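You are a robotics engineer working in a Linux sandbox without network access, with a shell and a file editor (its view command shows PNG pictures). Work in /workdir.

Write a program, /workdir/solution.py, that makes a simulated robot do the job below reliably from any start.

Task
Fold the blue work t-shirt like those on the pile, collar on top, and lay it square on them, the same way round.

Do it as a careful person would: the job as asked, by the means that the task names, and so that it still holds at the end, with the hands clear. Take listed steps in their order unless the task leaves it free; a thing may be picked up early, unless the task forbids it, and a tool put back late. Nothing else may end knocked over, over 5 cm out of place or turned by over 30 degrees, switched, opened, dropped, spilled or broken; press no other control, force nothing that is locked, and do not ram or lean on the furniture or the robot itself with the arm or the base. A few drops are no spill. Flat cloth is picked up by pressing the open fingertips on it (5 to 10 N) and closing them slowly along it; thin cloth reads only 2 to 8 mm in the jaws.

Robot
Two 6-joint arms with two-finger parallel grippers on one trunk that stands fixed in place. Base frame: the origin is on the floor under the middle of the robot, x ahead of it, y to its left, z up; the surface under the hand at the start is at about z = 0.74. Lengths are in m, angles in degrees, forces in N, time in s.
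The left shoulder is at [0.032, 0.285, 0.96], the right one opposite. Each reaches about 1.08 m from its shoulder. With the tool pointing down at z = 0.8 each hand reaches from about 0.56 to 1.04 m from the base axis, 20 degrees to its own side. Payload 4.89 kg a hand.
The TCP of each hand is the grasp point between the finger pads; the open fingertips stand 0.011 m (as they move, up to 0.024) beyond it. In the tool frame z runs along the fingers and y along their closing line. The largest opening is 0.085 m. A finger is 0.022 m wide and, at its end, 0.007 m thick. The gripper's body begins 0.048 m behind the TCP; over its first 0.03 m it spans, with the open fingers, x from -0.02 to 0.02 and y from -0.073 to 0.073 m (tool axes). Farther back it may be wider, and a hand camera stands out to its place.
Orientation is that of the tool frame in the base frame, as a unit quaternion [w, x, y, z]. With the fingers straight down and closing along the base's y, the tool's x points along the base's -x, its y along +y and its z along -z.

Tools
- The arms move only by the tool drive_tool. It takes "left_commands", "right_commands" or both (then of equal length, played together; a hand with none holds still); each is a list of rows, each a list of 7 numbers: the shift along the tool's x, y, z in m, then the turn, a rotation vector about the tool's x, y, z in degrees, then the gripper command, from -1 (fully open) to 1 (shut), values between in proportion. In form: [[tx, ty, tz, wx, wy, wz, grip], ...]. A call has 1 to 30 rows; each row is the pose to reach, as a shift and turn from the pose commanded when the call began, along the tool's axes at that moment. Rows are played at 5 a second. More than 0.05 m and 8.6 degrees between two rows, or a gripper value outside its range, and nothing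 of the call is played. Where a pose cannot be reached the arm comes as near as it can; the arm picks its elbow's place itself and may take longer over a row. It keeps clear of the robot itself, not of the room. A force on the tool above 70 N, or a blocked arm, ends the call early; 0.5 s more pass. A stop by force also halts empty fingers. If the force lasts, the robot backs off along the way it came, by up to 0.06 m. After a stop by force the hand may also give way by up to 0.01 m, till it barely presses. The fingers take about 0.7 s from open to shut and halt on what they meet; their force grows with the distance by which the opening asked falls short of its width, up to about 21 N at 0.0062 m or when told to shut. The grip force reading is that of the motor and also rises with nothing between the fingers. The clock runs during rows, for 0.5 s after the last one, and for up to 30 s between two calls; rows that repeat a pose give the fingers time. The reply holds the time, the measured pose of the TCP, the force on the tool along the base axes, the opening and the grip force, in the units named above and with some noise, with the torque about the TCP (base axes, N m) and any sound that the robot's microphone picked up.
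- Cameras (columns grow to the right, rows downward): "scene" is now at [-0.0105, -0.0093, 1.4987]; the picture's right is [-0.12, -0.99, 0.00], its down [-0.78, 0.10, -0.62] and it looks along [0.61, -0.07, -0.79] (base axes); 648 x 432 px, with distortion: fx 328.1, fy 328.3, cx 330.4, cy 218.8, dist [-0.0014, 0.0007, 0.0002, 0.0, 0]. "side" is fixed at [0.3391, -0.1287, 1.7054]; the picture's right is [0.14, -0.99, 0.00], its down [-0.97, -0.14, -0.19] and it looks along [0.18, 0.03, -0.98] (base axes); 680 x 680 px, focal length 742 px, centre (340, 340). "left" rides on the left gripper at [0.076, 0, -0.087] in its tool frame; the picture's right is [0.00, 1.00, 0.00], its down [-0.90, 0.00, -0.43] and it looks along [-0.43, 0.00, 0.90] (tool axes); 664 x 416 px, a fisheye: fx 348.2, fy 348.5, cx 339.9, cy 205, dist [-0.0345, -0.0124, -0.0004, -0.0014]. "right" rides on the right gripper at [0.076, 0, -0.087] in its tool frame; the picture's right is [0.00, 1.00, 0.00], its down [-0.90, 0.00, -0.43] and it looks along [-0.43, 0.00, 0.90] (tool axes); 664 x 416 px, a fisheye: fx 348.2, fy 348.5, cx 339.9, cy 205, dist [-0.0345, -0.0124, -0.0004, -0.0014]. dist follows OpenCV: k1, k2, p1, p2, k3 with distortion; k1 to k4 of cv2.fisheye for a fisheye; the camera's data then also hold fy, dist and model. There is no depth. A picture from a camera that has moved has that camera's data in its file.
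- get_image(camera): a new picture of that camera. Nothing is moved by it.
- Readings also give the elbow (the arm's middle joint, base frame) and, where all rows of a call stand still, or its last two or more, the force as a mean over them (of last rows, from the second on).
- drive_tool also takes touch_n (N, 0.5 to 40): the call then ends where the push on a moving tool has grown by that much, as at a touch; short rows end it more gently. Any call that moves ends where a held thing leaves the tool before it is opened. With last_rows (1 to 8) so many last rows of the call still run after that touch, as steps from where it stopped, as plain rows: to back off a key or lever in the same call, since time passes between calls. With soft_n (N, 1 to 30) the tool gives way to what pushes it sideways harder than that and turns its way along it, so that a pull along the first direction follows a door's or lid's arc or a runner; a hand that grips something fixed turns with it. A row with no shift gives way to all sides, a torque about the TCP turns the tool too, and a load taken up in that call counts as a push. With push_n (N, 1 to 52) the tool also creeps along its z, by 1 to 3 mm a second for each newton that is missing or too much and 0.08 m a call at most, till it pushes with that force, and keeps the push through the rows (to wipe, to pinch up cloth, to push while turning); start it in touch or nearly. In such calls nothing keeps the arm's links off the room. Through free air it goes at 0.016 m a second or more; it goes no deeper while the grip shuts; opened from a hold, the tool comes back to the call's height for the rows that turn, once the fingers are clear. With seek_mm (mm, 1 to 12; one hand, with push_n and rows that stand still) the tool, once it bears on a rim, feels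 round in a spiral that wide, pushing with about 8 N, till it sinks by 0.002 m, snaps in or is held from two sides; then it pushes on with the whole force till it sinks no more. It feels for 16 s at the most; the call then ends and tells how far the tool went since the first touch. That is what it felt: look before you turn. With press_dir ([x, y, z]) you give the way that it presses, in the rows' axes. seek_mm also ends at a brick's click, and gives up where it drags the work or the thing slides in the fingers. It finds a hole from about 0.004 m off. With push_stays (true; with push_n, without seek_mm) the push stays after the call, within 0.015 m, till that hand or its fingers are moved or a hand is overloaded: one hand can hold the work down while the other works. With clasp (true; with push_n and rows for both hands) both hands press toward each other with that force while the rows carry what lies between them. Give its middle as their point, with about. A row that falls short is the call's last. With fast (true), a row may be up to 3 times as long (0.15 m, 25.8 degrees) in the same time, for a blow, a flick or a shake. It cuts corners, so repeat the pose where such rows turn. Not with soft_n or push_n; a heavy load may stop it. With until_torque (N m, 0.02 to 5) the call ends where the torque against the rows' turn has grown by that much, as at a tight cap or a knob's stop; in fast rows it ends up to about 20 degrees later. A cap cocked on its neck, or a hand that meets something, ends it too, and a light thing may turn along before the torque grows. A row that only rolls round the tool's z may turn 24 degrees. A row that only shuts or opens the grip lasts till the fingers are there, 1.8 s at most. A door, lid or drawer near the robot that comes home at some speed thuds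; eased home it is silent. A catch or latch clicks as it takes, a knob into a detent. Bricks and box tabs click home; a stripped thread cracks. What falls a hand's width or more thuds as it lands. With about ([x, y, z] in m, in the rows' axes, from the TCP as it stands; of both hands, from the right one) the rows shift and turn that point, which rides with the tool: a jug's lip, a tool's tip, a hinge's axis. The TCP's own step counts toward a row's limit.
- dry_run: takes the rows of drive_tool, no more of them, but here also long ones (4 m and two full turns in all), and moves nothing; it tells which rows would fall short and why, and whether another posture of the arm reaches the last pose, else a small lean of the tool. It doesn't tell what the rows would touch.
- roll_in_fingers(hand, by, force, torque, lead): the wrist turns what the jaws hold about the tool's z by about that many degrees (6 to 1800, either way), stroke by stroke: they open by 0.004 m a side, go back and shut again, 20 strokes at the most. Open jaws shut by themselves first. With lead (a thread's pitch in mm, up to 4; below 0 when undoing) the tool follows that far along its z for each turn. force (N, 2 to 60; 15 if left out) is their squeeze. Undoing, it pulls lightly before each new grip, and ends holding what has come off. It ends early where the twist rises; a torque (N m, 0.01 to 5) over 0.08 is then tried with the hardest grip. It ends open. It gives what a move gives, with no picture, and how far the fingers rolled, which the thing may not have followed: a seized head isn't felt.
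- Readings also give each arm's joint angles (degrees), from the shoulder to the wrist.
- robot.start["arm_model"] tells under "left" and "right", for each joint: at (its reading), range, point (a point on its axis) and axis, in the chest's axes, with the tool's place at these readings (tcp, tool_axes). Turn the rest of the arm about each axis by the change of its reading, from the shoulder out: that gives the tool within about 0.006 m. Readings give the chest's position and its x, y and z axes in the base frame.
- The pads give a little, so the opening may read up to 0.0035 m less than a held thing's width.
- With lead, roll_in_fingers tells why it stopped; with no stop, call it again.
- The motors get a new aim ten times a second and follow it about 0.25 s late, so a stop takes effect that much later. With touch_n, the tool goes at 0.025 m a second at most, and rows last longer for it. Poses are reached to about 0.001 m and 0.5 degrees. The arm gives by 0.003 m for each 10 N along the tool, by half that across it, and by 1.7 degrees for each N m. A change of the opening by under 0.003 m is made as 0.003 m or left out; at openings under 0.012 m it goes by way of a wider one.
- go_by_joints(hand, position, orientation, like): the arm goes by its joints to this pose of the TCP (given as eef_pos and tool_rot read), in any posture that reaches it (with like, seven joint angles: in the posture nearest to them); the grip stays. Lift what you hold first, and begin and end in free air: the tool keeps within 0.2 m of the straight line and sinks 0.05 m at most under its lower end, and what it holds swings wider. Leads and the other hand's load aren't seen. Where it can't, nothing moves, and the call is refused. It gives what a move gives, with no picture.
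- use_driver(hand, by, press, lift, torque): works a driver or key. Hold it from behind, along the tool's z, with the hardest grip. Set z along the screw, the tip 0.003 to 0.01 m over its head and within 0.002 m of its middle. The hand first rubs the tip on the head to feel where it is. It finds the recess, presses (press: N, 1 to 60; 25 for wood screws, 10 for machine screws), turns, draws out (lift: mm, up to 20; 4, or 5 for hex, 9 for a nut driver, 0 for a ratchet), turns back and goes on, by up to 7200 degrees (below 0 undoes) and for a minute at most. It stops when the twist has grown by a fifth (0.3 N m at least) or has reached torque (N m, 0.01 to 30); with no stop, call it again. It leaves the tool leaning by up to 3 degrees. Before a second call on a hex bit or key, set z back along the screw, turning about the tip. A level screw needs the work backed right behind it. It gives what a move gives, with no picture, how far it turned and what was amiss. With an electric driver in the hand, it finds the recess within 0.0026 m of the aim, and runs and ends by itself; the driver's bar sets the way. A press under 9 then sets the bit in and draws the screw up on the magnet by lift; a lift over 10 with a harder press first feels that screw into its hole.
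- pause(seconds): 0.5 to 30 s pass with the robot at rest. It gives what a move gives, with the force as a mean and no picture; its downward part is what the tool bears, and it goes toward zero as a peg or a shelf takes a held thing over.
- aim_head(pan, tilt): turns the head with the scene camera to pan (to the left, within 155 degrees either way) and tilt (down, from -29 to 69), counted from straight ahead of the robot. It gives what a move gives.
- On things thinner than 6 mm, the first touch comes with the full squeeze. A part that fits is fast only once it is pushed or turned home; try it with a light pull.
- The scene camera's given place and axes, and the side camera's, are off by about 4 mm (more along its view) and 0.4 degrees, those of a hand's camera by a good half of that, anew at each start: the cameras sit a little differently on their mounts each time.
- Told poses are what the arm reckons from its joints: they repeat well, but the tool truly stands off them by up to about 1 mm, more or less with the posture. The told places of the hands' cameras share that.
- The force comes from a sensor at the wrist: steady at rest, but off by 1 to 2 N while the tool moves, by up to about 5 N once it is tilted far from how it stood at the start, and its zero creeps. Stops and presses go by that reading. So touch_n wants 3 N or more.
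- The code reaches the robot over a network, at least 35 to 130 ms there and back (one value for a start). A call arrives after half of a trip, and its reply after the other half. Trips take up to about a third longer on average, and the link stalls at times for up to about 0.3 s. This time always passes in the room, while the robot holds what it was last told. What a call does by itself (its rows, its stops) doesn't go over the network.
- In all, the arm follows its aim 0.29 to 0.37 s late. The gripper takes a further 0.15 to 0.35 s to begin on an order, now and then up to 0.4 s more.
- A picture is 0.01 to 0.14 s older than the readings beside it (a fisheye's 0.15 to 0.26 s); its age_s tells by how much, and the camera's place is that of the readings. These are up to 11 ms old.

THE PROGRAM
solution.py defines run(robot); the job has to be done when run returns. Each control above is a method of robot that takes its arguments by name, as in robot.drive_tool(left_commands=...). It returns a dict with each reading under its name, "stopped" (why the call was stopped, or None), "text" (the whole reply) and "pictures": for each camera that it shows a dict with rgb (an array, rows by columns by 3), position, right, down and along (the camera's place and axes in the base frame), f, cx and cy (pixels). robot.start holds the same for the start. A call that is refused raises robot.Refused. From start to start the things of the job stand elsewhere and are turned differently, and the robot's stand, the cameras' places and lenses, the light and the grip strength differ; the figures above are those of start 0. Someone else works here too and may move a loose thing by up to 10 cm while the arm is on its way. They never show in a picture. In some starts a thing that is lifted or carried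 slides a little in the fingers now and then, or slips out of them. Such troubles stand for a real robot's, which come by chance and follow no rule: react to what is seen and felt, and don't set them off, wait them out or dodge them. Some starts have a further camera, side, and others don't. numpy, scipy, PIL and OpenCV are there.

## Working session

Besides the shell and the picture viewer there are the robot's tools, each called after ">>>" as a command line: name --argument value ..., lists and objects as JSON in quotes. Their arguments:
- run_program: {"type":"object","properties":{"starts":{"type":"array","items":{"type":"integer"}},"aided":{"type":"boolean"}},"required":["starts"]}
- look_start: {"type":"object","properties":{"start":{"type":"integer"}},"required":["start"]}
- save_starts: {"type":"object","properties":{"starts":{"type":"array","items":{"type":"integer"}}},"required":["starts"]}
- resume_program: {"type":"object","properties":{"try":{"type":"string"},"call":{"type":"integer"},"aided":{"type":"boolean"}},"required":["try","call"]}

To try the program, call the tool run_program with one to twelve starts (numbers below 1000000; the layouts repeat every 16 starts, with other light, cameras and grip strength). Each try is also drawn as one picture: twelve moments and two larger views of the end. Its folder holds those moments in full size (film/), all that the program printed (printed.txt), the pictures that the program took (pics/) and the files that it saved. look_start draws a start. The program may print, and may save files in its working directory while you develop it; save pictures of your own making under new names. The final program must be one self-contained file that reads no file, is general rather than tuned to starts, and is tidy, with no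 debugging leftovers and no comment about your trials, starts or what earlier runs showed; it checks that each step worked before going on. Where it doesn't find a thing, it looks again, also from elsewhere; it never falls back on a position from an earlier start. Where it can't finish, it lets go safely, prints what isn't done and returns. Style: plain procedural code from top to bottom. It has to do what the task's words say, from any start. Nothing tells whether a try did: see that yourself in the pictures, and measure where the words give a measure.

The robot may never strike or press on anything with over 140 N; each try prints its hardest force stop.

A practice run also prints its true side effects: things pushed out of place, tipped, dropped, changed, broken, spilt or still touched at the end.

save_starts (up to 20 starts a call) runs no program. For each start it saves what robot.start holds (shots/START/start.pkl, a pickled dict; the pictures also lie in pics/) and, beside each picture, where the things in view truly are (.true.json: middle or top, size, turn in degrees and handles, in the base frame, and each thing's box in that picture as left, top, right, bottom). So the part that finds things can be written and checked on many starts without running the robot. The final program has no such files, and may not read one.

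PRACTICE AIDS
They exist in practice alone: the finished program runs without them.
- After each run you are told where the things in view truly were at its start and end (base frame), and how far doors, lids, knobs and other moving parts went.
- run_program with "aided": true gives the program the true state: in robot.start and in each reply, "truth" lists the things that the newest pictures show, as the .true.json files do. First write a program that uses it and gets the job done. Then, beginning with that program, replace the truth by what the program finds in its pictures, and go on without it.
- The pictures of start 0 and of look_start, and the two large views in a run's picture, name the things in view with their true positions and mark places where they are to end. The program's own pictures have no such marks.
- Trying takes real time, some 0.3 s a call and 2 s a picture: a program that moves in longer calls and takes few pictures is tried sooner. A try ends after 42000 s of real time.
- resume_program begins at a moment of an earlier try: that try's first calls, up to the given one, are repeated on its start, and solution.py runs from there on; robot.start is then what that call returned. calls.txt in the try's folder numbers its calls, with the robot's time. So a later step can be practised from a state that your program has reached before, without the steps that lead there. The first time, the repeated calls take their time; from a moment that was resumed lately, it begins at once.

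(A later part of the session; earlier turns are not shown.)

```bash
cd /workdir && cat dev/spread.py dev/exp.py dev/res.py
```

```text
# ---------------------------------------------------------------- opening the shirt up

AHEAD = {"left": 0.0, "right": 0.0}


def hanging(hands):
    """How far the shirt hangs below the hands; None where they have lost it."""
    top = np.mean([pose(h)[0] for h in hands], 0)
    pic = head_picture(top - UP * 0.3)
    ys = [pose(h)[0][1] for h in hands]
    y, depth = np.meshgrid(np.arange(min(ys) - 0.13, max(ys) + 0.13, 0.004), np.arange(0.0, top[2] - TABLE + 0.05, 0.004))
    sheet = np.stack([0 * y + top[0], y, top[2] - depth], -1)
    cloth, seen, tone = lookup(pic, sheet)
    sight = sheet - pic["position"]
    behind = pic["position"] + sight * (TABLE - pic["position"][2]) / np.minimum(sight[..., 2:], -0.01)
    found = blobs(cloth & ~on_pile(behind[..., :2]), 300)
    if not found or not all(holds(h) for h in hands):
        return None
    note("hanging", float(depth[found[0]].max()), print_on(found[0], seen, tone).sum(), max(ys) - min(ys))  #dbg
    return float(depth[found[0]].max())


def first_grip():
    """Take a pointed lobe of the heap."""
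    shirt, seen, _ = see_shirt(S["shirt"])
    for hand in (S["first"], OTHER[S["first"]]):
        R = leaned(hand, at(S["shirt"] - [0.08, 0], TABLE + 0.3), down(), 20)
        if R is not None:
            move({hand: [(at(S["shirt"] - [0.08, 0], TABLE + 0.3), R, 0.085)], OTHER[hand]: [park(OTHER[hand])]}, step=0.08, rest=1)
            close = shirt_in(picture(hand))
            if close[0] is not None and (close[0] & shirt).sum() > 0.6 * shirt.sum():
                shirt, seen = close[:2]
            break
    edge = outline(shirt)
    bend, blind = bends(edge), grown(~seen, 4)
    middle = box_of(edge)[0]
    tips = [k for k in np.flatnonzero(bend >= ndimage.maximum_filter1d(bend, 11, mode="wrap")) if not blind[cell_of(edge[k])]]
    tips.sort(key=lambda k: abs(wrap(bearing(edge[k] - middle) + 130)) + max(0, 60 - bend[k]))
    note("tips", [(round(bearing(edge[k] - middle)), round(bend[k])) for k in tips])  #dbg
    for k in tips:
        inward = leftward(unit(edge[(k + 6) % len(edge)] - edge[k - 6]))
        if any(np.linalg.norm(edge[k] - p) < 0.03 for p in S["tried"]):
            continue
        for hand in (S["first"], OTHER[S["first"]]):
            if grasps(hand, edge[k], bearing(inward), 90):
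                if np.linalg.norm(pose(OTHER[hand])[0] - park(OTHER[hand])[0]) > 0.05:
                    withdraw([OTHER[hand]])
                S["tried"].append(edge[k])
                return take_hold({hand: (edge[k], inward, 0.02 if bend[k] > 40 else 0)})
    S["tried"] = []
    return False


def second_grip(hand):
    """Let the shirt hang from one hand, trail its lowest tip on the bench and take that; returns the length between."""
    free, side = OTHER[hand], OUT[hand]
    x, y = max(S["bench"]["front"] + 0.14, 0.55), min(work_y(0.6), 0.22) + 0.08 * (hand == "right")
    p = pose(hand)[0]
    let_go([free])
    move({hand: [spot(hand, at(p, max(p[2], 1.0))), spot(hand, [x, y + 0.1 * side, 1.3]), spot(hand, [x, y + 0.1 * side, 1.56])],
          free: [spot(free, at(pose(free)[0], 1.05)), park(free), park(free)]}, step=0.08, rest=2)
    depth = hanging([hand])
    if depth is None:
        return None
    S["shirt"], way = np.array([x, y]), [spot(hand, [x, y - 0.03 * side, TABLE + depth + 0.04])]
    for aside, lower in ((0.3, 0.22), (0.36, 0.36)):
        move({hand: way + [spot(hand, [x, y + aside * side, TABLE + max(depth - lower, 0.15)])]}, step=0.06)
        way = []
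        cloth = lookup(head_picture([x, y, TABLE]), level(GRID, TABLE + 0.004))[0]
        found = blobs(cloth & on_bench(GRID) & (np.abs(GRID[..., 0] - x) < 0.2), 0.002 / CELL ** 2)
        if found and take_hold({free: (farthest(GRID[np.any(found, 0)], np.array([0, -side])), np.array([0, side]), ANY_TIP)}):
            S["newer"] = free
            return min(depth - 0.08, np.linalg.norm(pose("left")[0] - pose("right")[0]) + 0.15)
        withdraw([free])
    return None


def lift_and_stretch(span, yaws, drop, known=False):
    """Raise both hands before the head, the right one lower by drop, and draw them apart till the cloth between them is taut.

    Where the length between them is known, the force on them tells how far that is; else they feel for it."""
    x, y = max(S["bench"]["front"] + 0.14, 0.5), min(work_y(span), 0.3)
    z = {h: 1.4 + OUT[h] * drop / 2 for h in HANDS}
    ends = {h: spot(h, [x, y + OUT[h] * 0.42, z[h]], yaws[h]) for h in HANDS}
    starts = {h: pose(h)[0] for h in HANDS}
    goals = {h: np.array([x, y + OUT[h] * span / 2, z[h]]) for h in HANDS}
    middle = {h: spot(h, at((starts[h] + goals[h]) / 2, max(1.1, max(p[2] for p in starts.values()))),
                      yaws[h] + wrap(yaw_of(pose(h)[1]) - yaws[h]) / 2) for h in HANDS}
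    lean = {h: max((ends[h][1], spot(h, goals[h], yaws[h])[1]), key=lambda R: R[2, 2]) for h in HANDS}
    move({h: [middle[h], (goals[h], lean[h])] for h in HANDS}, step=0.07, rest=3 if known else 1)
    if not both_hold():
        return False
    if known:
        tension = (S["now"]["right_wrist_force"][1] - S["now"]["left_wrist_force"][1]) / 2
        wider = np.clip((2.6 - tension) / 50, 0, 0.04)
        move({h: [(goals[h] + [0, OUT[h] * wider / 2, 0], lean[h])] for h in HANDS}, step=0.01)
    else:
        move({h: [(ends[h][0], lean[h])] for h in HANDS}, step=0.02, touch_n=S["taut"])
    return both_hold()


def lay_start():
    return max(S["bench"]["front"] - 0.08, 0.27)


def farthest_reach(y, height, yaws):
    """How far ahead both hands can hold the cloth at these places along the bench."""
    x = S["bench"]["back"] - 0.08
    while x > 0.6 and any(leaned(h, [x, y[h], TABLE + height], down(yaws[h]), 60) is None for h in HANDS):
        x -= 0.01
    return x


def lay_end(depth):
    """Lower the lower part of the hanging shirt on the bench and trail it some way, so that its end lies open."""
    span = pose("left")[0][1] - pose("right")[0][1] - 0.015
    middle = work_y(max(span + 0.06, 0.66))
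    y = {h: middle + OUT[h] * span / 2 for h in HANDS}
    x0, end = lay_start(), max(S["bench"]["front"] + 0.09, 0.42)
    x1 = min(farthest_reach(y, 0.25, AHEAD), end + depth - 0.05)
    height = float(np.clip(1.15 * depth - 0.92 * (x1 - end), 0.07, 0.4))
    stations = np.linspace([x0, depth + 0.03], [x1, height], 4)
    move({h: [spot(h, [x, y[h], TABLE + up]) for x, up in stations] for h in HANDS}, step=0.06)
    S["shirt"] = np.array([end + 0.15, middle])


def hem_corners(shirt, seen, depth):
    """The two corners of the laid shirt's near end, if that is straight and wide enough to be the hem.

    The side below the newer hold lies open; the other may be tucked under, which will do for the left one."""
    points = GRID[shirt]
    points = points[points[:, 0] < points[:, 0].min() + 0.17]
    left, right = (farthest(points, heading(a), 0.004) for a in (135, -135))
    along, width = unit(right - left), np.linalg.norm(right - left)
    edge = (outline(shirt) - left) @ np.array([along, leftward(along)]).T
    edge = edge[(edge[:, 0] > 0.03) & (edge[:, 0] < width - 0.03) & (edge[:, 1] < 0.1)]
    if len(edge) < 10 or not 0.31 < width < 0.51 or depth < 0.46:
        return None
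    rough = np.abs(edge[:, 1] - np.polyval(np.polyfit(*edge.T, 2), edge[:, 0])).max()
    note("hem?", width, rough, np.abs(edge[:, 1]).max(), along, S["newer"], grown(~seen, 4)[cell_of(left)])  #dbg
    if rough > 0.013 or np.abs(edge[:, 1]).max() > 0.056 or abs(along[0]) > 0.34:
        return None
    if width < 0.43 and grown(~seen, 4)[cell_of(left)]:
        return right - along * min(width + 0.05, 0.43), right
    return (left, right) if width > 0.43 or (S["newer"] == "right" and depth > 0.51) else None


def next_grip(shirt, hem):
    """Take the near end of the laid shirt: both corners where it is the hem, else its tip; returns the length held."""
    tip = farthest(GRID[shirt], heading(180))
    choices = [{h: (tip, heading(0), ANY_TIP)} for h in (OTHER[S["newer"]], S["newer"])]
    if hem:
        choices.insert(0, {h: (corner, heading(-45 * OUT[h]), 0.06) for h, corner in zip(HANDS, hem)})
    topview("hem" if hem else "tip", S["dbgpic"], hem or [tip])  #dbg
    targets = next((c for c in choices if grasp_turns(c, 90)), None)
    if targets is None or not take_hold(targets):
        withdraw([h for h in HANDS if not holds(h)] or [S["newer"]])
        return None
    S["newer"] = next(iter(targets))
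    line = pose("left")[0] - pose("right")[0]
    return np.hypot(line[1], abs(line[0]) + abs(line[2])) - (0.0 if len(targets) == 2 else 0.07)


def hem_to_side(shirt):
    """With the shirt laid collar first from its hem, move the left hand to the shoulder below the right."""
    edge = outline(shirt)
    peak = farthest(edge, heading(-168), 0.002)
    shoulder = edge[(np.abs(np.linalg.norm(edge - peak, axis=1) - 0.085) + (edge[:, 1] > peak[1])).argmin()]
    topview("collar", S["dbgpic"], [peak, shoulder])  #dbg
    if shoulder[0] - peak[0] > 0.07 or not 0.07 < peak[1] - pose("right")[0][1] < 0.26:
        note("no shoulder", peak, shoulder)  #dbg
        return False
    x = max(pose("right")[0][0] - 0.13, shoulder[0] + 0.27)
    move({h: [spot(h, [x, pose(h)[0][1] - 0.01 * OUT[h], TABLE + 0.08])] for h in HANDS}, step=0.06)
    let_go(["left"])
    move({"right": [spot("right", pose("right")[0] + [-0.02, -0.1, 0.03])],
          "left": [spot("left", pose("left")[0] + [-0.06, 0, 0.08])]}, step=0.06)
    return take_hold({"left": (shoulder, leftward(unit(shoulder - peak)), 0)}, 60)


def find_side():
    """Pass the shirt from hold to hold till the right hand has a corner of the hem and the left the shoulder of that side."""
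    span = hem = None
    while time_left():
        S["lays"] += 1  #dbg
        if span is None or not both_hold():
            if not any(holds(h) for h in HANDS) and not first_grip():
                withdraw(HANDS)
                continue
            hem, span = None, second_grip("left" if holds("left") else "right")
        depth = span and lift_and_stretch(span, AHEAD, 0.0) and hanging(HANDS)
        span = None
        if not depth:
            continue
        width = pose("left")[0][1] - pose("right")[0][1]
        by_hem = hem and depth > 0.55 and 0.3 < width < 0.53
        lay_end(depth)
        shirt, seen, _ = see_shirt(S["shirt"])
        hem = hem_corners(shirt, seen, depth)
        if (by_hem or not hem and depth > 0.66 and 0.39 < width < 0.53) and both_hold() and hem_to_side(shirt):
            return
        if both_hold():
            span = next_grip(shirt, hem)
    raise Trouble("the shirt could not be opened up")


def lay_side(depth, yaws, beyond):
    """Lay the shirt that hangs by a side with its collar to the left, that side folded over on top; returns its fit.

    The right hand holds the hem so far beyond the side's fold. The shirt is trailed a little toward its
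    collar, which keeps the free corner of the hem from curling."""
    span = np.linalg.norm(fingertips("left") - fingertips("right")) - 0.002
    drop = fingertips("left")[2] - fingertips("right")[2]
    top = max(S["room"] + LENGTH, min(0.3, S["bench"]["left"] - 0.08))
    y, x0 = {"left": top - 0.03, "right": top - 0.03 - span}, lay_start()
    fold = max(x0 + S["drag"], S["bench"]["front"] + 0.03) + PATTERN[:, 0].max() + FOLDED_WIDTH / 2
    fold = min(fold, farthest_reach(y, 0.035, yaws) - beyond / 2)
    ways = {}
    for h, extra in (("left", 0.0), ("right", beyond)):
        first, last = [x0, y[h] - 0.14 * (fold - x0), depth + 0.03 + OUT[h] * drop / 2], [fold + extra - 0.012, y[h] - OUT[h] * 0.002, 0.04]
        path = [*np.linspace(first, last, 4), [fold, y[h] - OUT[h] * 0.006, max(0.7 * extra, 0.02)], [fold - extra, y[h] - OUT[h] * 0.011, 0.012]]
        ways[h] = [spot(h, np.add(p, [0, 0, TABLE + 0.012]), yaws[h]) for p in path]
        ways[h] = [(p - R[:, 2] * fingertip(0.0) - 0.012 * UP, R) for p, R in ways[h]]
    move({h: way[:4] for h, way in ways.items()}, step=0.06)
    move({h: way[4:] for h, way in ways.items()}, step=0.03)
    S["shirt"] = np.array([fold - FOLDED_WIDTH / 2, top - LENGTH / 2])
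    return np.array([fold - FOLDED_WIDTH / 2, top, -90.0])


def inspect_side(guess):
    """Let go and look at a shirt laid with its collar to the left.

    Returns its fit, the near corner of the hem, the near sleeve's tip, the far fold, whether the print shows,
    and how far its outline and its far fold are from what they should be, 1 being what will just do."""
    pics = look_along(guess, {"left": [-0.08, 0.19], "right": [-0.08, 0.78]}, 0.085)
    top, seen, tone = shirt_in(pics["left"])
    bottom = shirt_in(pics["right"])[0]
    if top is None or bottom is None:
        raise Trouble("the shirt did not come to lie open")
    fit, error = match_collar(top, seen, guess, (-0.2, 0.06))
    corner, tip = farthest(GRID[bottom], heading(guess[2] - 45), 0.004), farthest(GRID[top], heading(guess[2] - 95), 0.004)
    face_up = (print_on(top, seen, tone) & (np.linalg.norm(GRID - placed([0, 0.19], fit), axis=-1) < 0.11)).sum() > 30
    fit[2] = bearing(corner - fit[:2]) + np.degrees(np.arctan2(HALF_BODY, LENGTH))
    inward = heading(fit[2] + 90)
    far = np.concatenate([edge_scan(pics[h], placed(between([0.05, a], [0.05, b], 16), fit), inward) for h, a, b in (("left", 0.07, 0.3), ("right", 0.52, 0.65))])
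    faults = np.array([(error - 0.0025) / 0.0012, (np.linalg.norm(corner - fit[:2]) - np.hypot(HALF_BODY, LENGTH)) / 0.03,
                       np.linalg.norm(tip - placed(PATTERN[5] * [-1, 1], fit)) / 0.045, wrap(fit[2] - guess[2]) / 10,
                       np.abs((far - fit[:2]) @ inward - FOLDED_WIDTH / 2).max(initial=0) / S["far tol"]])
    faults[0] = max(faults[0], 0)
    note("far", (far[::3] - fit[:2]) @ inward)  #dbg
    note("side", fit, "guess", guess, "faults", faults, "face", face_up, error)  #dbg
    topview("rough" if np.abs(faults).max() > 1 else "front" if face_up else "flat", pics["left"], [corner, tip], [placed(both_halves(PATTERN), fit)], other=pics["right"])  #dbg
    return fit, corner, tip, far, face_up, np.abs(faults[:4]).max(), faults[4]


def spread_out():
    """Bring the shirt to lie flat, print down, collar to the left and the far side folded in.

    Lifting it by the near side and laying it again turns it over and smooths it. From where it lies flat
    with the print up, it is lifted by the line of that side's fold."""
    flap = HALF_BODY - 0.012 - FOLDED_WIDTH / 2
    while True:
        find_side()
        span, beyond = LENGTH - 0.06, flap
        yaws = {"left": np.clip(wrap(yaw_of(pose("left")[1]) - 90), -150, 90), "right": S["first yaw"]}
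        for _ in range(6):
            depth = lift_and_stretch(span, yaws, S["drop"] - beyond, True) and hanging(HANDS)
            if not depth:
                break
            fit, corner, tip, far, face_up, fault, uneven = inspect_side(lay_side(depth, yaws, beyond))
            if not face_up and not beyond and max(fault, uneven) < 1:
                return fit, corner, tip, edge_line(far, heading(fit[2]))
            if S["now"]["time_s"] > S["until"] + 60: raise Trouble("no time")  #dbg
            if fault > 2.3:
                withdraw(HANDS)
                take_hold({"left": (tip, heading(0), ANY_TIP)})
                break
            beyond = 0.0 if face_up and fault < 1 else flap
            hem = (corner, heading(fit[2] + 135), 0.04) if beyond else (placed([-FOLDED_WIDTH / 2, LENGTH], fit), -heading(fit[2]), 0)
            if not take_hold({"left": (placed([-FOLDED_WIDTH / 2 - 0.005, top_edge(FOLDED_WIDTH / 2)], fit), heading(fit[2] - 20), 0), "right": hem}, 45):
                break
            span = np.linalg.norm(fingertips("left") - fingertips("right"))
            yaws = {h: yaw_of(pose(h)[1]) for h in HANDS}




def settings():  #dbg
    S.update(lays=0, until=420, first="right", taut=4.0, drag=0.14, drop=0.1, width=0.268, pull=0.008, jaws=-0.15, short=0.04)  #dbg
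    S.update({"near width": 0.03, "near inset": 0.02, "near arc": 0.6, "near tip": 30, "near sweep": 0.04,  #dbg
              "hem side": 0.024, "hem width": 0.038, "hem tip": 20, "fold side": 0.026, "fold width": 0.05, "fold inset": 0.012,  #dbg
              "last tip": 10, "last up": 0.022, "last sink": 0.0, "last sweep": 0.045,  #dbg
              "far tol": 0.025, "strip tol": 0.025, "first yaw": -100.0})  #dbg


# ---------------------------------------------------------------- the job

def fold_and_stack():
    """One go at the whole job, from a shirt that lies anyhow on the bench."""
    stack(*inspect_strip(fold_near_side(*spread_out())))


def stack(strip, length, sides):
    S["pile"] = measure_pile(S["pile"])
    if S["home"] is None:
        S["home"] = S["pile"]
    goal = pile_in_reach(S["pile"])
    note("pile goal", goal)  #dbg
    if goal[1] > S["pile"][1]:
        slide_pile(goal, 0)
    before = top_view(0.0)[1]
    take_fold(fold_hem(strip, length, sides))
    lay_on_pile(strip[2])
    withdraw(["left"])
    inspect_stack(before)


def put_down():
    """Bring a shirt that is still held, or that lies on the pile, back to the free part of the bench."""
    if S["stacked"] and not any(holds(h) for h in HANDS):
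        withdraw(HANDS)
        for place in ([0, 0], [0.08, -0.12], [-0.08, -0.12]):
            goals = grasp_turns({"right": (placed(place, S["pile"]), heading(0))}, 90)
            if goals and not holds("right") and not hover(goals, 0.045):
                pinch(goals, 0.04, {"right": np.zeros(2)}, PILE_TOP - TABLE + 0.003)
    S["stacked"] = False
    hand = next((h for h in HANDS[::-1] if holds(h)), None)
    if hand and pose("left")[0][1] < pose("right")[0][1] + 0.12:
        withdraw(HANDS)
    elif hand:
        let_go([OTHER[hand]])
        travel({OTHER[hand]: park(OTHER[hand])})
        S["shirt"] = np.array([strip_x() + 0.05, work_y(0.6)])
        move({hand: [spot(hand, at(xy, TABLE + up)) for xy, up in ((pose(hand)[0], 0.6), (S["shirt"], 0.7), (S["shirt"], 0.12))]})
        withdraw([hand])


def return_pile():
    """Push the pile back to where it stood."""
    for _ in range(2):
        if S["home"] is not None and abs((S["home"] - S["pile"])[:2] @ leftward(heading(S["home"][2]))) > 0.025:
            withdraw(["left"])
            slide_pile(S["home"], 40)


def goes_well(step, *arguments):
    """Do a step; says what went wrong with it, if anything did."""
    try:
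        step(*arguments)
    except (Trouble, S["robot"].Refused) as trouble:
        print("Trouble:", trouble)
        note("TROUBLE", trouble)  #dbg
        return False
    return True


def find_things():
    S["shirt"] = survey()
    S["room"] = max(left_end(S["pile"]) + 0.11, left_end(pile_in_reach(S["pile"])) + 0.05)


def run(robot):
    begin(robot)
    settings()  #dbg
    if robot.start["time_s"] > 1: return resumed()  #dbg
    if not goes_well(find_things):
        print("Not done: the shirt is neither folded nor on the pile.")
        return
    note("deep", S["deep"])  #dbg
    done = goes_well(fold_and_stack)
    for _ in range(5):
        if done or not time_left():
            break
        goes_well(put_down)
        goes_well(return_pile)
        goes_well(withdraw, HANDS)
        done = goes_well(fold_and_stack)
    if any(holds(h) for h in HANDS):
        goes_well(put_down)
    if not goes_well(return_pile):
        print("Not done: the pile may not be back in its place.")
    goes_well(withdraw, HANDS)
    watch("end", at(S["pile"], TABLE))  #dbg
    print("The shirt lies folded on the pile." if done else "Not done: the shirt does not lie neatly folded on the pile.")


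def resumed():
    S.update(pile=np.array([0.539, -0.483, -6.34]), bench={'front': 0.208, 'back': 0.994, 'left': 0.781, 'right': -0.926}, side=True)
    goes_well(lambda: stack(*inspect_strip(np.array([0.642, 0.464, -90.856]))))
    withdraw(HANDS)
    watch("end", at(S["pile"], TABLE))
```

```bash
cd /workdir && cat dev/shape.py dev/survey.py dev/grip.py; cat story.py
```

```text
# ---------------------------------------------------------------- the shirt's shape

# Half of the flat shirt's outline from the middle of the neck to the middle of the hem: across, down from the top.
PATTERN = np.array([(0, 0.018), (0.025, 0.016), (0.05, 0.01), (0.072, 0), (0.21, 0.064), (0.372, 0.155), (0.3, 0.277),
                    (0.24, 0.262), (0.238, 0.675), (0, 0.675)])
HALF_BODY, LENGTH = PATTERN[-2]
FOLDED_WIDTH, FOLDED_LENGTH, PILE_TOP = 0.286, 0.372, TABLE + 0.04
# From the top of a shirt to the lowest point of its collar, and to the middle of the folded shirt.
COLLAR_DEPTH, COLLAR_END = 0.105, 0.188


def along_line(corners, gap):
    """Evenly spaced points on a chain of straight lines."""
    run = np.concatenate([[0], np.cumsum(np.linalg.norm(np.diff(corners, axis=0), axis=1))])
    s = np.linspace(0, run[-1], int(run[-1] / gap) + 1)
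    return np.stack([np.interp(s, run, corners[:, k]) for k in (0, 1)], -1)


def both_halves(points):  #dbg
    return np.concatenate([points[::-1] * [-1, 1], points])  #dbg


def placed(points, fit):
    """Pattern points on the bench for a fit (x, y of the top's middle, bearing toward the hem)."""
    points, toward = np.asarray(points, float), heading(fit[2])
    return np.asarray(fit[:2]) + points[..., :1] * leftward(toward) + points[..., 1:] * toward


def outline(shirt):
    contour = max(cv2.findContours(shirt.astype(np.uint8), cv2.RETR_EXTERNAL, cv2.CHAIN_APPROX_NONE)[0], key=len)[:, 0]
    points = ndimage.gaussian_filter1d(GRID[contour[:, 1], contour[:, 0]], 1.0, axis=0, mode="wrap")
    return along_line(np.concatenate([points, points[:1]]), 0.004)[:-1]


def bends(edge, reach=5):
    """The angle by which the outline turns at each point, positive at outer corners."""
    before, after = edge - np.roll(edge, reach, 0), np.roll(edge, -reach, 0) - edge
    return np.degrees(np.arctan2(before[:, 0] * after[:, 1] - before[:, 1] * after[:, 0], (before * after).sum(1)))


def match_collar(shirt, seen, guess, across):
    """The fit, near a guess, at which this stretch of the top edge lies on the outline, and how far it is off."""
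    edge = (shirt ^ grown(shirt, 1)) & ~grown(~seen, 1)
    depth = (ndimage.distance_transform_edt(~edge) * np.where(shirt, 1, -1) - 0.5) * CELL
    line = along_line(np.concatenate([PATTERN[5:0:-1] * [-1, 1], PATTERN[:6]]), 0.008)
    line = line[(line[:, 0] > across[0]) & (line[:, 0] < across[1])]
    points, wanted = np.concatenate([line, line + [0, 0.012]]), np.repeat([0, 0.011], len(line))
    best = np.array(guess, float)
    for reach, step, turn in ((0.11, 0.005, 4.0), (0.006, 0.001, 0.5)):
        shifts = np.stack(np.meshgrid(*[np.arange(-reach, reach + 1e-6, step)] * 2), -1).reshape(-1, 2)
        found = []
        for angle in best[2] + turn * np.arange(-8, 9):
            cells = (placed(points, [*best[:2], angle]) + shifts[:, None] - GRID[0, 0]) / CELL
            miss = np.minimum(np.abs(ndimage.map_coordinates(depth, cells.transpose(2, 0, 1), order=1, cval=-1) - wanted), 0.01).mean(1)
            found.append((miss.min(), *(best[:2] + shifts[miss.argmin()]), angle))
        error, *best = min(found)
    return np.array(best), error


def top_edge(across):
    return float(np.interp(abs(across), *PATTERN[:6].T))


def print_on(cloth, seen, tone):
    """The cells of the light print within a patch of cloth."""
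    inner = ~grown(~cloth, 3) & seen
    return inner & (tone[..., 0] > np.median(tone[..., 0][cloth]) + 0.55)


def edge_scan(pic, starts, way, z=TABLE + 0.004, reach=0.2):
    """Where lines from these points along way leave the cloth; lines that the picture does not settle are dropped."""
    steps = np.arange(0, reach + 0.03, 0.001)
    cloth, seen, _ = lookup(pic, level(starts[:, None] + steps[:, None] * way, z))
    bare = ndimage.minimum_filter1d(seen, 11, axis=1, origin=-5) & ndimage.minimum_filter1d(~cloth, 31, axis=1, origin=-15)
    ends = bare.argmax(1)
    good = bare.any(1) & (ends > 3) & cloth[np.arange(len(starts)), ends - 2]
    return (starts + steps[ends, None] * way)[good]


def edge_line(points, way):
    """A straight line through most of these points, running along way: (point, direction)."""
    if len(points) < 4:
        raise Trouble("an edge of the cloth is not in sight")
    s, d = points @ way, points @ leftward(way)
    i, j = np.triu_indices(len(s), len(s) // 3)
    slope = np.median((d[j] - d[i]) / (s[j] - s[i]))
    return way * s.mean() + leftward(way) * np.median(d - slope * (s - s.mean())), unit(way + slope * leftward(way))


def hem_line(pic, fit, start, end):
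    toward = heading(fit[2])
    return edge_line(edge_scan(pic, placed(between([start, LENGTH - 0.1], [end, LENGTH - 0.1], 20), fit), toward), leftward(toward))


def crossing(first, second):
    return first[0] + first[1] * np.linalg.solve(np.column_stack([first[1], -second[1]]), second[0] - first[0])[0]


def between(a, b, count=12):
    return np.linspace(a, b, count)


# ---------------------------------------------------------------- the bench and what is on it

def bench_edges(pic, seed):
    """Note the first straight colour edges in each direction from a point on the bench."""
    cloth, seen, tone = lookup(pic, level(GRID, TABLE))
    tone = cv2.GaussianBlur(tone * np.float32([1, 4, 2]), (0, 0), 1)
    tone[grown(cloth | ~seen, 7)] = np.nan
    i, j = cell_of(seed)
    for name, axis, way in (("front", 0, -1), ("back", 0, 1), ("right", 1, -1), ("left", 1, 1)):
        band = tone[:, max(j - 100, 0):j + 100] if axis == 0 else tone[max(i - 50, 0):i + 130].transpose(1, 0, 2)
        jumps = np.linalg.norm(band[6:] - band[:-6], axis=-1)
        strong = np.nan_to_num(jumps) > 0.22
        valid = np.isfinite(jumps).sum(1)
        edge = (valid > 30) & (strong.sum(1) > 0.6 * valid)
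        order = np.arange((i, j)[axis], len(jumps)) if way > 0 else np.arange((i, j)[axis] - 6, -1, -1)
        blind = np.cumsum(valid[order] <= 30) * CELL
        found = order[edge[order] & (blind < 0.03)]
        if len(found):
            value = GRID[0, 0, axis] + (found[0] + 3 + 2 * way) * CELL
            S["bench"][name] = (min if way > 0 else max)(value, S["bench"].get(name, value))


def box_of(points):
    """Middle, long axis, length and width of the smallest rectangle round some points."""
    middle, size, angle = cv2.minAreaRect(np.asarray(points, np.float32))
    return np.array(middle, float), heading(angle + (90 if size[0] < size[1] else 0)), max(size), min(size)


def pile_fit(patch, views):
    """The pile's middle and the bearing of its collar end, toward which the yellow of the print lies from the white."""
    middle, axis = box_of(GRID[patch])[:2]
    _, seen, tone = max(views, key=lambda v: print_on(patch, *v[1:]).sum() if (v[1] & patch).sum() > 0.7 * patch.sum() else 0)
    light = print_on(patch, seen, tone)
    if light.sum() < 20:
        raise Trouble("the print on the pile is not in sight")
    blue = tone[..., 2][light]
    lead = -np.mean((blue - blue.mean()) * (GRID[light] @ axis))
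    note("lead", lead, light.sum())  #dbg
    return np.array([*middle, bearing(axis * np.sign(lead))])


def survey():
    """Find the bench's edges, the pile and the loose shirt; returns the place of the shirt."""
    pics = [picture(c, S["robot"].start) for c in ("scene", "left", "right") if c in S["robot"].start["pictures"]]
    scenes = pics[:1]
    ways = {"left": [park("left")], "right": [(*spot("right", [0.5, -0.3, 1.2]), 0.045)]}
    for attempt in range(6):
        move(ways)
        scenes += [head_picture([0.7, y, TABLE]) for y in (0.4, -0.35)]
        pics += scenes[-2:] + [picture("right")]
        views = [lookup(pic, level(GRID, TABLE + 0.02)) for pic in pics]
        seen = np.any([v[1] for v in views], 0)
        cloth = seen & np.all([v[0] | ~v[1] for v in views], 0)
        found = blobs(cloth, 0.004 / CELL ** 2)
        whole = [b for b in found if (grown(b, 3) & ~seen).sum() < 60 and b.sum() * CELL ** 2 > 0.02]
        fill = [b.sum() * CELL ** 2 / np.prod(box_of(GRID[b])[2:]) for b in whole]
        note("survey", [(np.round(GRID[b].mean(0), 3).tolist(), round(b.sum() * CELL ** 2, 3)) for b in found], np.array(fill))  #dbg
        if len(whole) >= 2 and max(fill) > 0.85:
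            S["pile"] = pile_fit(whole.pop(int(np.argmax(fill))), views)
            heap = GRID[whole[0]].mean(0)
            for pic in scenes:
                bench_edges(pic, heap)
            note("pile", S["pile"], "bench", {k: round(float(v), 3) for k, v in S["bench"].items()})  #dbg
            if {"front", "back", "left"} <= set(S["bench"]):
                return heap
        unseen = [grown(b, 3) & ~seen for b in found]
        unseen = [GRID[u].mean(0) for u in unseen if u.sum() >= 60]
        goal = unseen[0] if unseen else np.array([0.55, (-0.6, 0.0)[attempt % 2]])
        ways = {"right": [spot("right", at(goal + [0.05, 0], 1.15))], "left": [spot("left", [0.55, (0.3, 0.7)[attempt % 2], 1.1])]}
        if attempt == 2:
            pics = []
    raise Trouble("the shirt, the pile and the bench were not all found")


# ---------------------------------------------------------------- taking hold of cloth

ANY_TIP = 0.1


def left_end(pile):
    return placed([FOLDED_WIDTH / 2, 0], pile)[1] + FOLDED_LENGTH / 2 * abs(heading(pile[2])[1])


def work_y(span):
    """Where along the bench something so wide lies clear of the pile and best in reach of both hands."""
    return float(max(min(0.0, S["bench"]["left"] - 0.1 - span / 2), left_end(S["pile"]) + 0.04 + span / 2))


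def on_pile(xy):
    """The places on the bench that the pile covers or hides from the head."""
    d, axis = xy - S["pile"][:2], heading(S["pile"][2])
    return (np.abs(d @ axis - 0.03) < FOLDED_LENGTH / 2 + 0.06) & (np.abs(d @ leftward(axis) + 0.02) < FOLDED_WIDTH / 2 + 0.05)


def on_bench(xy):
    bench = S["bench"]
    return (xy[..., 0] > bench["front"] - 0.1) & (xy[..., 0] < bench["back"] + 0.2) & (xy[..., 1] < bench["left"] + 0.05) & ~on_pile(xy)


def shirt_in(pic):
    """The shirt's patch on the bench (or None), the cells that the picture shows, and their tones."""
    cloth, seen, tone = lookup(pic, level(GRID, TABLE + 0.004))
    free = on_bench(GRID)
    found = blobs(cloth & free, 0.004 / CELL ** 2)
    return (found[0] if found else None), seen & free, tone


def see_shirt(near):
    """The shirt on the bench as the head sees it."""
    for y in (near[1], near[1] + 0.4, near[1] - 0.4):
        pic = head_picture([near[0], y, TABLE])
        shirt, seen, tone = shirt_in(pic)
        if shirt is not None:
            S["dbgpic"] = pic  #dbg
            S["shirt"] = GRID[shirt].mean(0)
            return shirt, seen, tone
    raise Trouble("the shirt is not in sight")


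def farthest(points, way, depth=0.012):
    along = points @ way
    return points[(along > along.max() - depth) & (np.linalg.norm(points - points[along.argmax()], axis=1) < 0.04)].mean(0)


def touching(xy, R, width, up):
    """The TCP's place when the lowest point of the fingertips is so far above the bench at xy."""
    return at(xy, TABLE + up + 0.011 * abs(R[2, 0])) - R[:, 2] * fingertip(width)


def grasps(hand, xy, yaw, leeway, exact=False):
    """The ways in which a hand can put both fingertips on the bench at xy, the jaws closing about across yaw."""
    pan, found = bearing(xy - FOOT[hand][:2]), []
    pan = yaw if exact else pan + np.clip(wrap(yaw_of(pose(hand)[1]) - pan), -45, 45)
    for turn in range(-leeway, leeway + 1, 15):
        for tilt in range(-40, 41, 10):
            R = down(pan + wrap(yaw + turn - pan, 180), tilt)
            if xy[0] - 0.03 * abs(R[0, 1]) > S["bench"]["front"] + 0.005 and all(reaches(hand, touching(xy, R, 0.04, up), R) for up in (0, 0.12)):
                found.append((abs(turn) + 1.2 * abs(tilt), touching(xy, R, 0.04, 0.03), R))
    return found


def grasp_turns(targets, leeway, ways=None, yaws=None):
    """Places and turns of the tools for the targets (point, inward) at which the arms keep apart, or None."""
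    places = {h: np.maximum(target[0], [S["bench"]["front"] + 0.018, -9]) for h, target in targets.items()}
    options = {h: [(0, *pose(h))] for h in HANDS}
    for h, inner in toward_other(places).items():
        options[h] = grasps(h, places[h] + 0.018 * inner, yaws[h] if yaws else bearing(ways[h]) + 90 if ways else bearing(targets[h][1]), leeway, bool(yaws))
    poses = best_pair(options, 0.045, lambda h, p, R: (p + 0.09 * UP * (h in targets), R))
    return poses and {h: (places[h], poses[h][1]) for h in targets}


def hover(goals, width):
    """Bring open hands above their goals (place, turn)."""
    return travel({h: (touching(xy, R, width, 0.12), R, width) for h, (xy, R) in goals.items()})


def toward_other(places):
    """For two hands at work close together, the way from each to the other; else nothing."""
    near = len(places) == 2 and np.linalg.norm(places["left"] - places["right"]) < 0.3
    return {h: unit(places[OTHER[h]] - places[h])[:2] if near else np.zeros(2) for h in places}


def pinch(goals, width, inner, raised=0.0):
    """Press the open fingertips on the cloth and close them along the bench; a finger on a hand's inner side stays in place."""
    if move({h: [(touching(xy, R, width, up + raised), R, width) for up in (0.04, 0.008, 0.002, -0.001)] for h, (xy, R) in goals.items()}):
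        return
    parts = (0.75, 0.5, 0.25, 0.0, 0.0) if any(inner[h].any() for h in goals) else (0.6, 0.0)
    if play({h: [(touching(xy + inner[h] * width * (1 - s) / 2, R, s * width, raised - 0.001 * (s > 0)), R, s * width) for s in parts] for h, (xy, R) in goals.items()}):
        set_jaws(goals, 0.0)


def close_look(hand, point, inward, corner):
    """Where the hand's camera finds an edge or a corner that was seen from afar: (point, inward) or None."""
    pic = picture(hand)
    steps = np.arange(-0.12, 0.12, 0.0015)
    area = point + np.stack(np.meshgrid(steps, steps, indexing="ij"), -1)
    found = corner and blobs(lookup(pic, level(area, TABLE + 0.004))[0] & (np.linalg.norm(area - point, axis=-1) < corner + 0.02), 150)
    if found:
        points = area[found[0]]
        end = farthest(points, -inward, 0.004)
        if np.linalg.norm(end - point) < corner:
            return end, unit(points[np.linalg.norm(points - end, axis=1) < 0.035].mean(0) - end)
    if 0 < corner < ANY_TIP:
        return None
    ends = edge_scan(pic, between(*(point + 0.06 * inward + s * leftward(inward) for s in (-0.012, 0.012)), 7), -inward, reach=0.11)
    return (np.median(ends, 0), inward) if len(ends) > 2 else None


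def take_hold(targets, leeway=90, width=0.04, inset=0.014, ways=None, yaws=None, least=0.0):
    """Pinch with each hand its target (point on the outline, inward, search radius for a corner or 0 for an edge), at least so thick.

    The jaws close along the edge, or else along the hand's way, which makes the pinch a hinge."""
    for deeper in (0.0, 0.004, 0.008):
        goals = grasp_turns(targets, leeway, ways, yaws)
        if not goals:
            note("no grasp", targets)  #dbg
            return False
        let_go(targets)
        if hover(goals, max(width, 0.045)):
            return False
        found = {h: close_look(h, *target) for h, target in targets.items()}
        for h in targets: note("target", h, *targets[h], "->", *(found[h] or ()))  #dbg
        if not all(found.values()):
            return False
        for h, (point, inward) in found.items():
            depth = inset / max(inward @ ways[h], 0.7) if ways else inset + 0.004 * (targets[h][2] > 0)
            found[h] = (point + inward * (depth + deeper), inward)
        goals = grasp_turns(found, leeway, ways, yaws)
        if not goals:
            return False
        pinch(goals, width, ways or toward_other({h: xy for h, (xy, _) in goals.items()}))
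        targets = {h: target for h, target in targets.items() if not holds(h) or opening(h) < least}
        if not targets:
            return True
    return False


def let_go(hands):
    if any(S["jaw"][h] < 0.02 for h in hands):
        set_jaws(hands, 0.045)


def withdraw(hands):
    """Open, rise clear of the cloth and go aside."""
    let_go(hands)
    travel({h: park(h) for h in hands}, 0.16, 0)


def look_along(fit, stations, width, height=0.27):
    """The hands' pictures from above the shirt, so far down from its top, looking toward the collar."""
    let_go(stations)
    travel({h: (*spot(h, at(placed(place, fit), TABLE + height), fit[2] + 180), width) for h, place in stations.items()})
    return {h: picture(h) for h in stations}


import sys,re
run=sys.argv[1]
for r in sys.argv[2:]:
    print('==',r); t=0; out=[]; w=(1,1)
    for l in open(f'runs/{run}_start{r}/log.txt'):
        if l.startswith('t='):
            t=float(l[2:].split()[0]); n=[float(x) for x in re.findall(r'w=([-\d.e]+)',l)]
            for k in (0,1):
                if 0.0012<w[k]<0.02 and n[k]<=0.0012: out.append(f'{t:.0f} LOST-{"lr"[k]}')
                if w[k]>0.02 and n[k]<=0.0012: out.append(f'{t:.0f} MISS-{"lr"[k]}')
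            w=n
        elif l.startswith('hanging'): out.append(f'{t:.0f} hang '+'/'.join(l.split()[1::2]))
        elif l.startswith('hem?'): out.append('hem? '+' '.join(l.split()[1:4]))
        elif l.startswith('side'): out.append(f'{t:.0f} SIDE'+l[l.index('faults')+6:].rsplit(' ',1)[0])
        elif l.startswith(('TROUBLE','no shoulder','no grasp')): out.append(f'{t:.0f} '+l.strip()[:60])
        elif l.startswith('   >>') and 'as much as was asked' not in l: out.append(f'{t:.0f} '+l.strip()[:90])
    print(' | '.join(out))
```

```bash
cd /workdir && python3 story.py 031 48 49 51 52 53 55 56 57 58 60 62 63 | fold -w 220
```

```text
== 48
21 hang 0.704/0.0 | 46 hang 0.472/0.716 | hem? 0.329 0.002 0.01 | 67 hang 0.504/0.708 | hem? 0.462 0.003 0.015 | 88 hang 0.628/0.476 | 112 hang 0.516/0.653 | 126 SIDE [0.297, -0.497, 0.342, 0.004, 0.64] face True | 138 h
ang 0.56/0.644 | 148 SIDE [0.158, -1.06, 1.503, 0.013, 0.52] face False | 164 hang 0.832/0.0 | 183 hang 0.36/0.803 | 205 hang 0.56/0.544 | hem? 0.464 0.002 0.031 | 227 hang 0.656/0.46 | 252 hang 0.5/0.647 | 267 SIDE [1.1
54, -0.861, 0.536, -0.171, 0.44] face True | 280 hang 0.508/0.614 | 291 SIDE [0.0, -0.297, 0.142, 0.44, 1.08] face False | 302 hang 0.496/0.67 | 314 SIDE [0.109, -0.46, 1.373, 0.167, 0.64] face True | 326 hang 0.5/0.639 
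| 336 SIDE [0.0, -0.352, 1.235, 0.128, 0.68] face False | 350 hang 0.472/0.648 | 362 SIDE [0.0, -0.488, 1.429, 0.414, 0.76] face True | 374 hang 0.512/0.632 | 384 SIDE [0.0, -0.963, 1.689, -0.051, 0.92] face False | 398 
hang 0.764/0.0 | 417 hang 0.444/0.774 | 432 TROUBLE the shirt could not be opened up
== 49
21 hang 0.704/0.0 | 40 hang 0.464/0.73 | hem? 0.335 0.002 0.016 | 73 hang 0.612/0.0 | 93 hang 0.448/0.617 | 115 hang 0.452/0.642 | 137 hang 0.588/0.584 | 159 hang 0.504/0.725 | hem? 0.34 0.002 0.013 | 192 hang 0.84/0.0 |
 211 hang 0.484/0.838 | hem? 0.388 0.011 0.047 | 232 hang 0.632/0.586 | 254 hang 0.584/0.657 | hem? 0.361 0.002 0.014 | 275 hang 0.608/0.469 | hem? 0.359 0.012 0.043 | 301 hang 0.484/0.632 | 315 SIDE [1.311, -1.412, 0.90
3, -0.422, 2.08] face True | 328 hang 0.512/0.611 | 342 SIDE [0.0, -0.444, 0.289, 0.318, 0.76] face False | 353 hang 0.512/0.664 | 364 SIDE [0.0, -0.029, 0.447, 0.078, 0.36] face True | 377 hang 0.456/0.651 | 387 SIDE [0
.0, 0.023, 0.655, -0.019, 0.32] face False
== 51
25 hang 0.54/0.0 | 45 hang 0.324/0.569 | 66 hang 0.568/0.42 | hem? 0.408 0.02 0.085 | 87 hang 0.464/0.697 | hem? 0.322 0.004 0.027 | 110 hang 0.6/0.602 | 131 hang 0.5/0.704 | hem? 0.461 0.004 0.015 | 152 hang 0.612/0.475
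 | 176 hang 0.5/0.649 | 191 SIDE [0.437, -0.497, 0.607, -0.135, 0.28] face True | 202 hang 0.456/0.621 | 213 SIDE [0.0, -0.305, 0.319, 0.258, 1.32] face False | 224 hang 0.496/0.662 | 236 SIDE [0.0, -0.262, 1.05, 0.366, 
1.24] face True | 249 hang 0.496/0.648 | 261 SIDE [0.0, 0.309, 1.024, 0.13, 0.48] face False | 272 hang 0.472/0.67 | 284 SIDE [0.25, -0.006, 0.803, 0.1, 0.96] face True | 295 hang 0.444/0.647 | 306 SIDE [0.0, 0.397, 0.71
4, 0.174, 0.8] face False | 306 no grasp {'left': (array([0.552 , 0.4555]), array([0.9995382 | 306 TROUBLE the near side could not be taken | 327 hang 0.776/0.0 | 347 hang 0.38/0.784 | 369 hang 0.576/0.537 | hem? 0.447 0
.004 0.018 | 392 hang 0.628/0.443 | 415 hang 0.48/0.62 | 429 SIDE [0.278, -1.092, 0.865, -0.139, 0.64] face True | 442 hang 0.52/0.626 | 455 SIDE [0.0, -0.451, 1.101, 0.332, 1.32] face False | 466 hang 0.516/0.656 | 478 
SIDE [0.0, 0.161, 1.049, -0.063, 0.32] face True | 489 hang 0.508/0.662 | 500 SIDE [0.0, 0.065, 0.848, 0.174, 1.16] face False | 500 TROUBLE no time
== 52
22 hang 0.56/0.0 | 42 hang 0.396/0.579 | 62 hang 0.644/0.456 | hem? 0.443 0.006 0.025 | 84 hang 0.628/0.455 | 107 hang 0.48/0.64 | 121 SIDE [0.0, -1.008, 0.403, 0.198, 1.04] face False | 133 hang 0.528/0.638 | 144 SIDE [
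0.0, -0.372, 0.556, 0.234, 1.32] face True | 154 >> stopped in row 3 (right hand): the held thing left the tool; the commanded pose is now  | 157 LOST-r | 162 hang 0.752/0.0 | 181 hang 0.376/0.711 | 202 hang 0.48/0.58 | 
224 hang 0.608/0.538 | hem? 0.4 0.003 0.022 | 245 hang 0.632/0.404 | 269 hang 0.496/0.636 | 286 SIDE [0.0, -0.874, 0.085, 0.095, 0.68] face False | 297 hang 0.524/0.641 | 308 SIDE [0.0, -0.665, 0.44, 0.045, 1.56] face Tr
ue | 319 hang 0.448/0.659 | 330 SIDE [0.0, -0.063, 0.574, 0.134, 3.48] face False | 341 hang 0.492/0.662 | 352 SIDE [0.278, -0.62, 0.578, 0.142, 0.4] face True | 364 hang 0.444/0.654 | 374 SIDE [0.059, 0.017, 0.624, 0.01
2, 0.24] face False | 482 TROUBLE the collar does not lie over that of the shirt below | 490 >> stopped in row 3 (right hand): the held thing left the tool; the commanded pose is now 
== 53
17 >> stopped in row 4 (right hand): the held thing left the tool; the commanded pose is now  | 18 MISS-r | 44 hang 0.712/0.0 | 63 hang 0.436/0.685 | 85 hang 0.528/0.639 | hem? 0.459 0.003 0.015 | 106 hang 0.64/0.469 | h
em? 0.459 0.012 0.071 | 129 hang 0.492/0.616 | 144 SIDE [0.0, -0.659, 0.307, 0.202, 1.6] face False | 155 hang 0.528/0.658 | 166 SIDE [0.0, -0.427, 0.48, 0.382, 1.28] face True | 178 hang 0.464/0.658 | 188 SIDE [0.0, -0.
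07, 0.519, 0.164, 0.36] face False | 298 TROUBLE the collar does not lie over that of the shirt below | 347 hang 0.828/0.0 | 365 hang 0.404/0.742 | 383 hang 0.66/0.0 | 403 hang 0.388/0.661 | 426 hang 0.436/0.747 | 442 TR
OUBLE the shirt could not be opened up
== 55
25 hang 0.608/0.0 | 43 hang 0.452/0.59 | 64 hang 0.556/0.564 | hem? 0.468 0.003 0.017 | 84 hang 0.608/0.462 | 108 hang 0.512/0.628 | 124 SIDE [0.0, -1.08, 0.299, 0.051, 0.72] face False | 136 hang 0.524/0.646 | 148 SIDE 
[0.0, -0.784, 0.676, 0.107, 0.76] face True | 160 hang 0.448/0.652 | 170 SIDE [0.0, 0.005, 0.504, 0.177, 0.4] face False | 213 no grasp {'left': (array([ 0.74309041, -0.29568603]), array( | 305 TROUBLE the collar does no
t lie open on top | 385 hang 0.332/0.0 | 406 hang 0.36/0.42 | 420 TROUBLE the shirt could not be opened up | 422 >> stops so far: 1, the hardest at 82 N / stopped in row 1 (right hand): the force on the  | 423 >> stops s
o far: 1, the hardest at 82 N | 429 >> stops so far: 1, the hardest at 82 N | 431 >> stops so far: 1, the hardest at 82 N | 432 >> stops so far: 1, the hardest at 82 N | 435 >> stops so far: 1, the hardest at 82 N
== 56
21 hang 0.82/0.0 | 40 hang 0.384/0.785 | 55 TROUBLE a place is out of reach | 80 >> right hand out of reach, approached as far as the arm can: row 7 (row 7: the arm would  | 97 hang 0.512/0.0 | 110 TROUBLE a place is out
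 of reach | 127 >> right hand out of reach, approached as far as the arm can: row 2 (row 2: the arm would  | 142 hang 0.636/0.0 | 155 TROUBLE a place is out of reach | 169 >> right hand out of reach, approached as far as
 the arm can: row 8 (row 8: the arm would  | 171 >> right hand out of reach, approached as far as the arm can: row 2 (row 2: the arm would  | 185 hang 0.648/0.0 | 198 TROUBLE a place is out of reach | 211 >> right hand o
ut of reach, approached as far as the arm can: row 8 (row 8: the arm would  | 214 >> right hand out of reach, approached as far as the arm can: row 2 (row 2: the arm would  | 233 hang 0.656/0.0 | 246 TROUBLE a place is o
ut of reach | 278 hang 0.656/0.0 | 292 TROUBLE a place is out of reach | 308 >> right hand out of reach, approached as far as the arm can: row 2 (row 2: the arm would 
== 57
21 hang 0.748/0.0 | 39 hang 0.336/0.721 | 60 hang 0.62/0.486 | 81 hang 0.556/0.649 | hem? 0.328 0.004 0.021 | 103 hang 0.528/0.646 | hem? 0.334 0.003 0.015 | 125 hang 0.516/0.708 | hem? 0.457 0.003 0.022 | 147 hang 0.632
/0.482 | 170 hang 0.524/0.619 | 183 SIDE [0.0, -0.36, 0.072, 0.098, 0.68] face False | 194 hang 0.524/0.663 | 206 SIDE [0.0, -0.259, 0.542, 0.131, 0.4] face True | 217 hang 0.448/0.654 | 227 SIDE [0.24, -0.059, 0.749, 0.
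087, 0.36] face False | 343 TROUBLE the collar does not lie open on top | 374 >> stopped in row 3 (right hand): the held thing left the tool; the commanded pose is now  | 408 hang 0.728/0.0 | 425 hang 0.424/0.68 | 440 TR
OUBLE the shirt could not be opened up
== 58
20 hang 0.532/0.0 | 39 hang 0.348/0.56 | 60 hang 0.576/0.457 | hem? 0.328 0.011 0.041 | 83 hang 0.584/0.428 | hem? 0.401 0.012 0.053 | 105 hang 0.552/0.613 | 120 SIDE [0.0, -2.193, 0.65, 1.239, 3.56] face False | 131 han
g 0.524/0.628 | 142 SIDE [0.0, -2.059, 0.283, 0.652, 2.36] face True | 152 hang 0.452/0.616 | 164 SIDE [0.0, -0.573, 0.338, 0.815, 3.56] face False | 175 hang 0.492/0.655 | 186 SIDE [0.0, -1.428, 0.795, 0.364, 1.32] face
 True | 198 hang 0.468/0.622 | 209 SIDE [0.0, -0.225, 0.611, 0.822, 2.84] face False | 219 hang 0.476/0.655 | 231 SIDE [0.0, -0.978, 1.144, 0.287, 0.88] face True | 244 hang 0.732/0.0 | 264 hang 0.368/0.732 | 286 hang 0.
52/0.55 | 309 hang 0.552/0.543 | hem? 0.399 0.002 0.024 | 330 hang 0.612/0.437 | hem? 0.474 0.016 0.084 | 336 no shoulder [0.475, 0.138] [0.516, 0.061] | 352 hang 0.392/0.686 | 374 hang 0.572/0.445 | hem? 0.408 0.012 0.0
58 | 396 hang 0.576/0.648 | hem? 0.32 0.004 0.017 | 418 hang 0.504/0.69 | hem? 0.334 0.003 0.017 | 433 TROUBLE the shirt could not be opened up
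== 60
22 hang 0.744/0.0 | 41 hang 0.34/0.714 | 63 hang 0.592/0.469 | 84 hang 0.512/0.682 | hem? 0.326 0.003 0.021 | 107 hang 0.552/0.632 | hem? 0.332 0.002 0.013 | 128 hang 0.516/0.736 | hem? 0.456 0.004 0.02 | 152 hang 0.6/0.
478 | 175 hang 0.508/0.614 | 190 SIDE [0.0, -0.524, 0.115, 0.171, 2.0] face False | 203 hang 0.516/0.648 | 216 SIDE [0.0, -0.231, 0.564, -0.046, 0.28] face True | 227 hang 0.46/0.654 | 237 SIDE [0.133, 0.031, 0.53, -0.10
5, 0.4] face False | 348 TROUBLE the collar does not lie over that of the shirt below | 380 >> stopped in row 3 (right hand): the held thing left the tool; the commanded pose is now  | 402 hang 0.66/0.0 | 419 hang 0.388/
0.686 | 435 TROUBLE the shirt could not be opened up
== 62
20 hang 0.7/0.0 | 38 hang 0.404/0.692 | 58 hang 0.556/0.543 | hem? 0.368 0.014 0.045 | 80 hang 0.636/0.552 | 102 hang 0.428/0.794 | 122 hang 0.528/0.702 | hem? 0.466 0.003 0.011 | 142 hang 0.604/0.473 | 165 hang 0.524/0.
634 | 179 SIDE [0.0, -0.095, 0.204, 0.097, 0.96] face False | 190 hang 0.524/0.659 | 201 SIDE [0.015, 0.033, 0.469, 0.032, 0.6] face True | 212 hang 0.472/0.657 | 222 SIDE [0.0, 0.192, 0.521, 0.019, 0.28] face False | 33
0 TROUBLE the collar does not lie over that of the shirt below | 360 >> stopped in row 3 (right hand): the held thing left the tool; the commanded pose is now  | 383 hang 0.456/0.0 | 406 hang 0.404/0.47 | 421 TROUBLE the
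 shirt could not be opened up
== 63
20 hang 0.664/0.0 | 40 hang 0.248/0.7 | 61 hang 0.608/0.556 | 85 hang 0.4/0.822 | 106 hang 0.496/0.726 | hem? 0.466 0.002 0.01 | 127 hang 0.628/0.479 | hem? 0.501 0.014 0.091 | 151 hang 0.524/0.615 | 166 SIDE [0.0, -0.24
8, 0.112, 0.284, 0.76] face False | 177 hang 0.532/0.664 | 188 SIDE [0.0, -0.253, 0.526, 0.247, 0.8] face True | 202 hang 0.48/0.655 | 212 SIDE [0.0, 0.114, 0.702, 0.114, 0.48] face False
```

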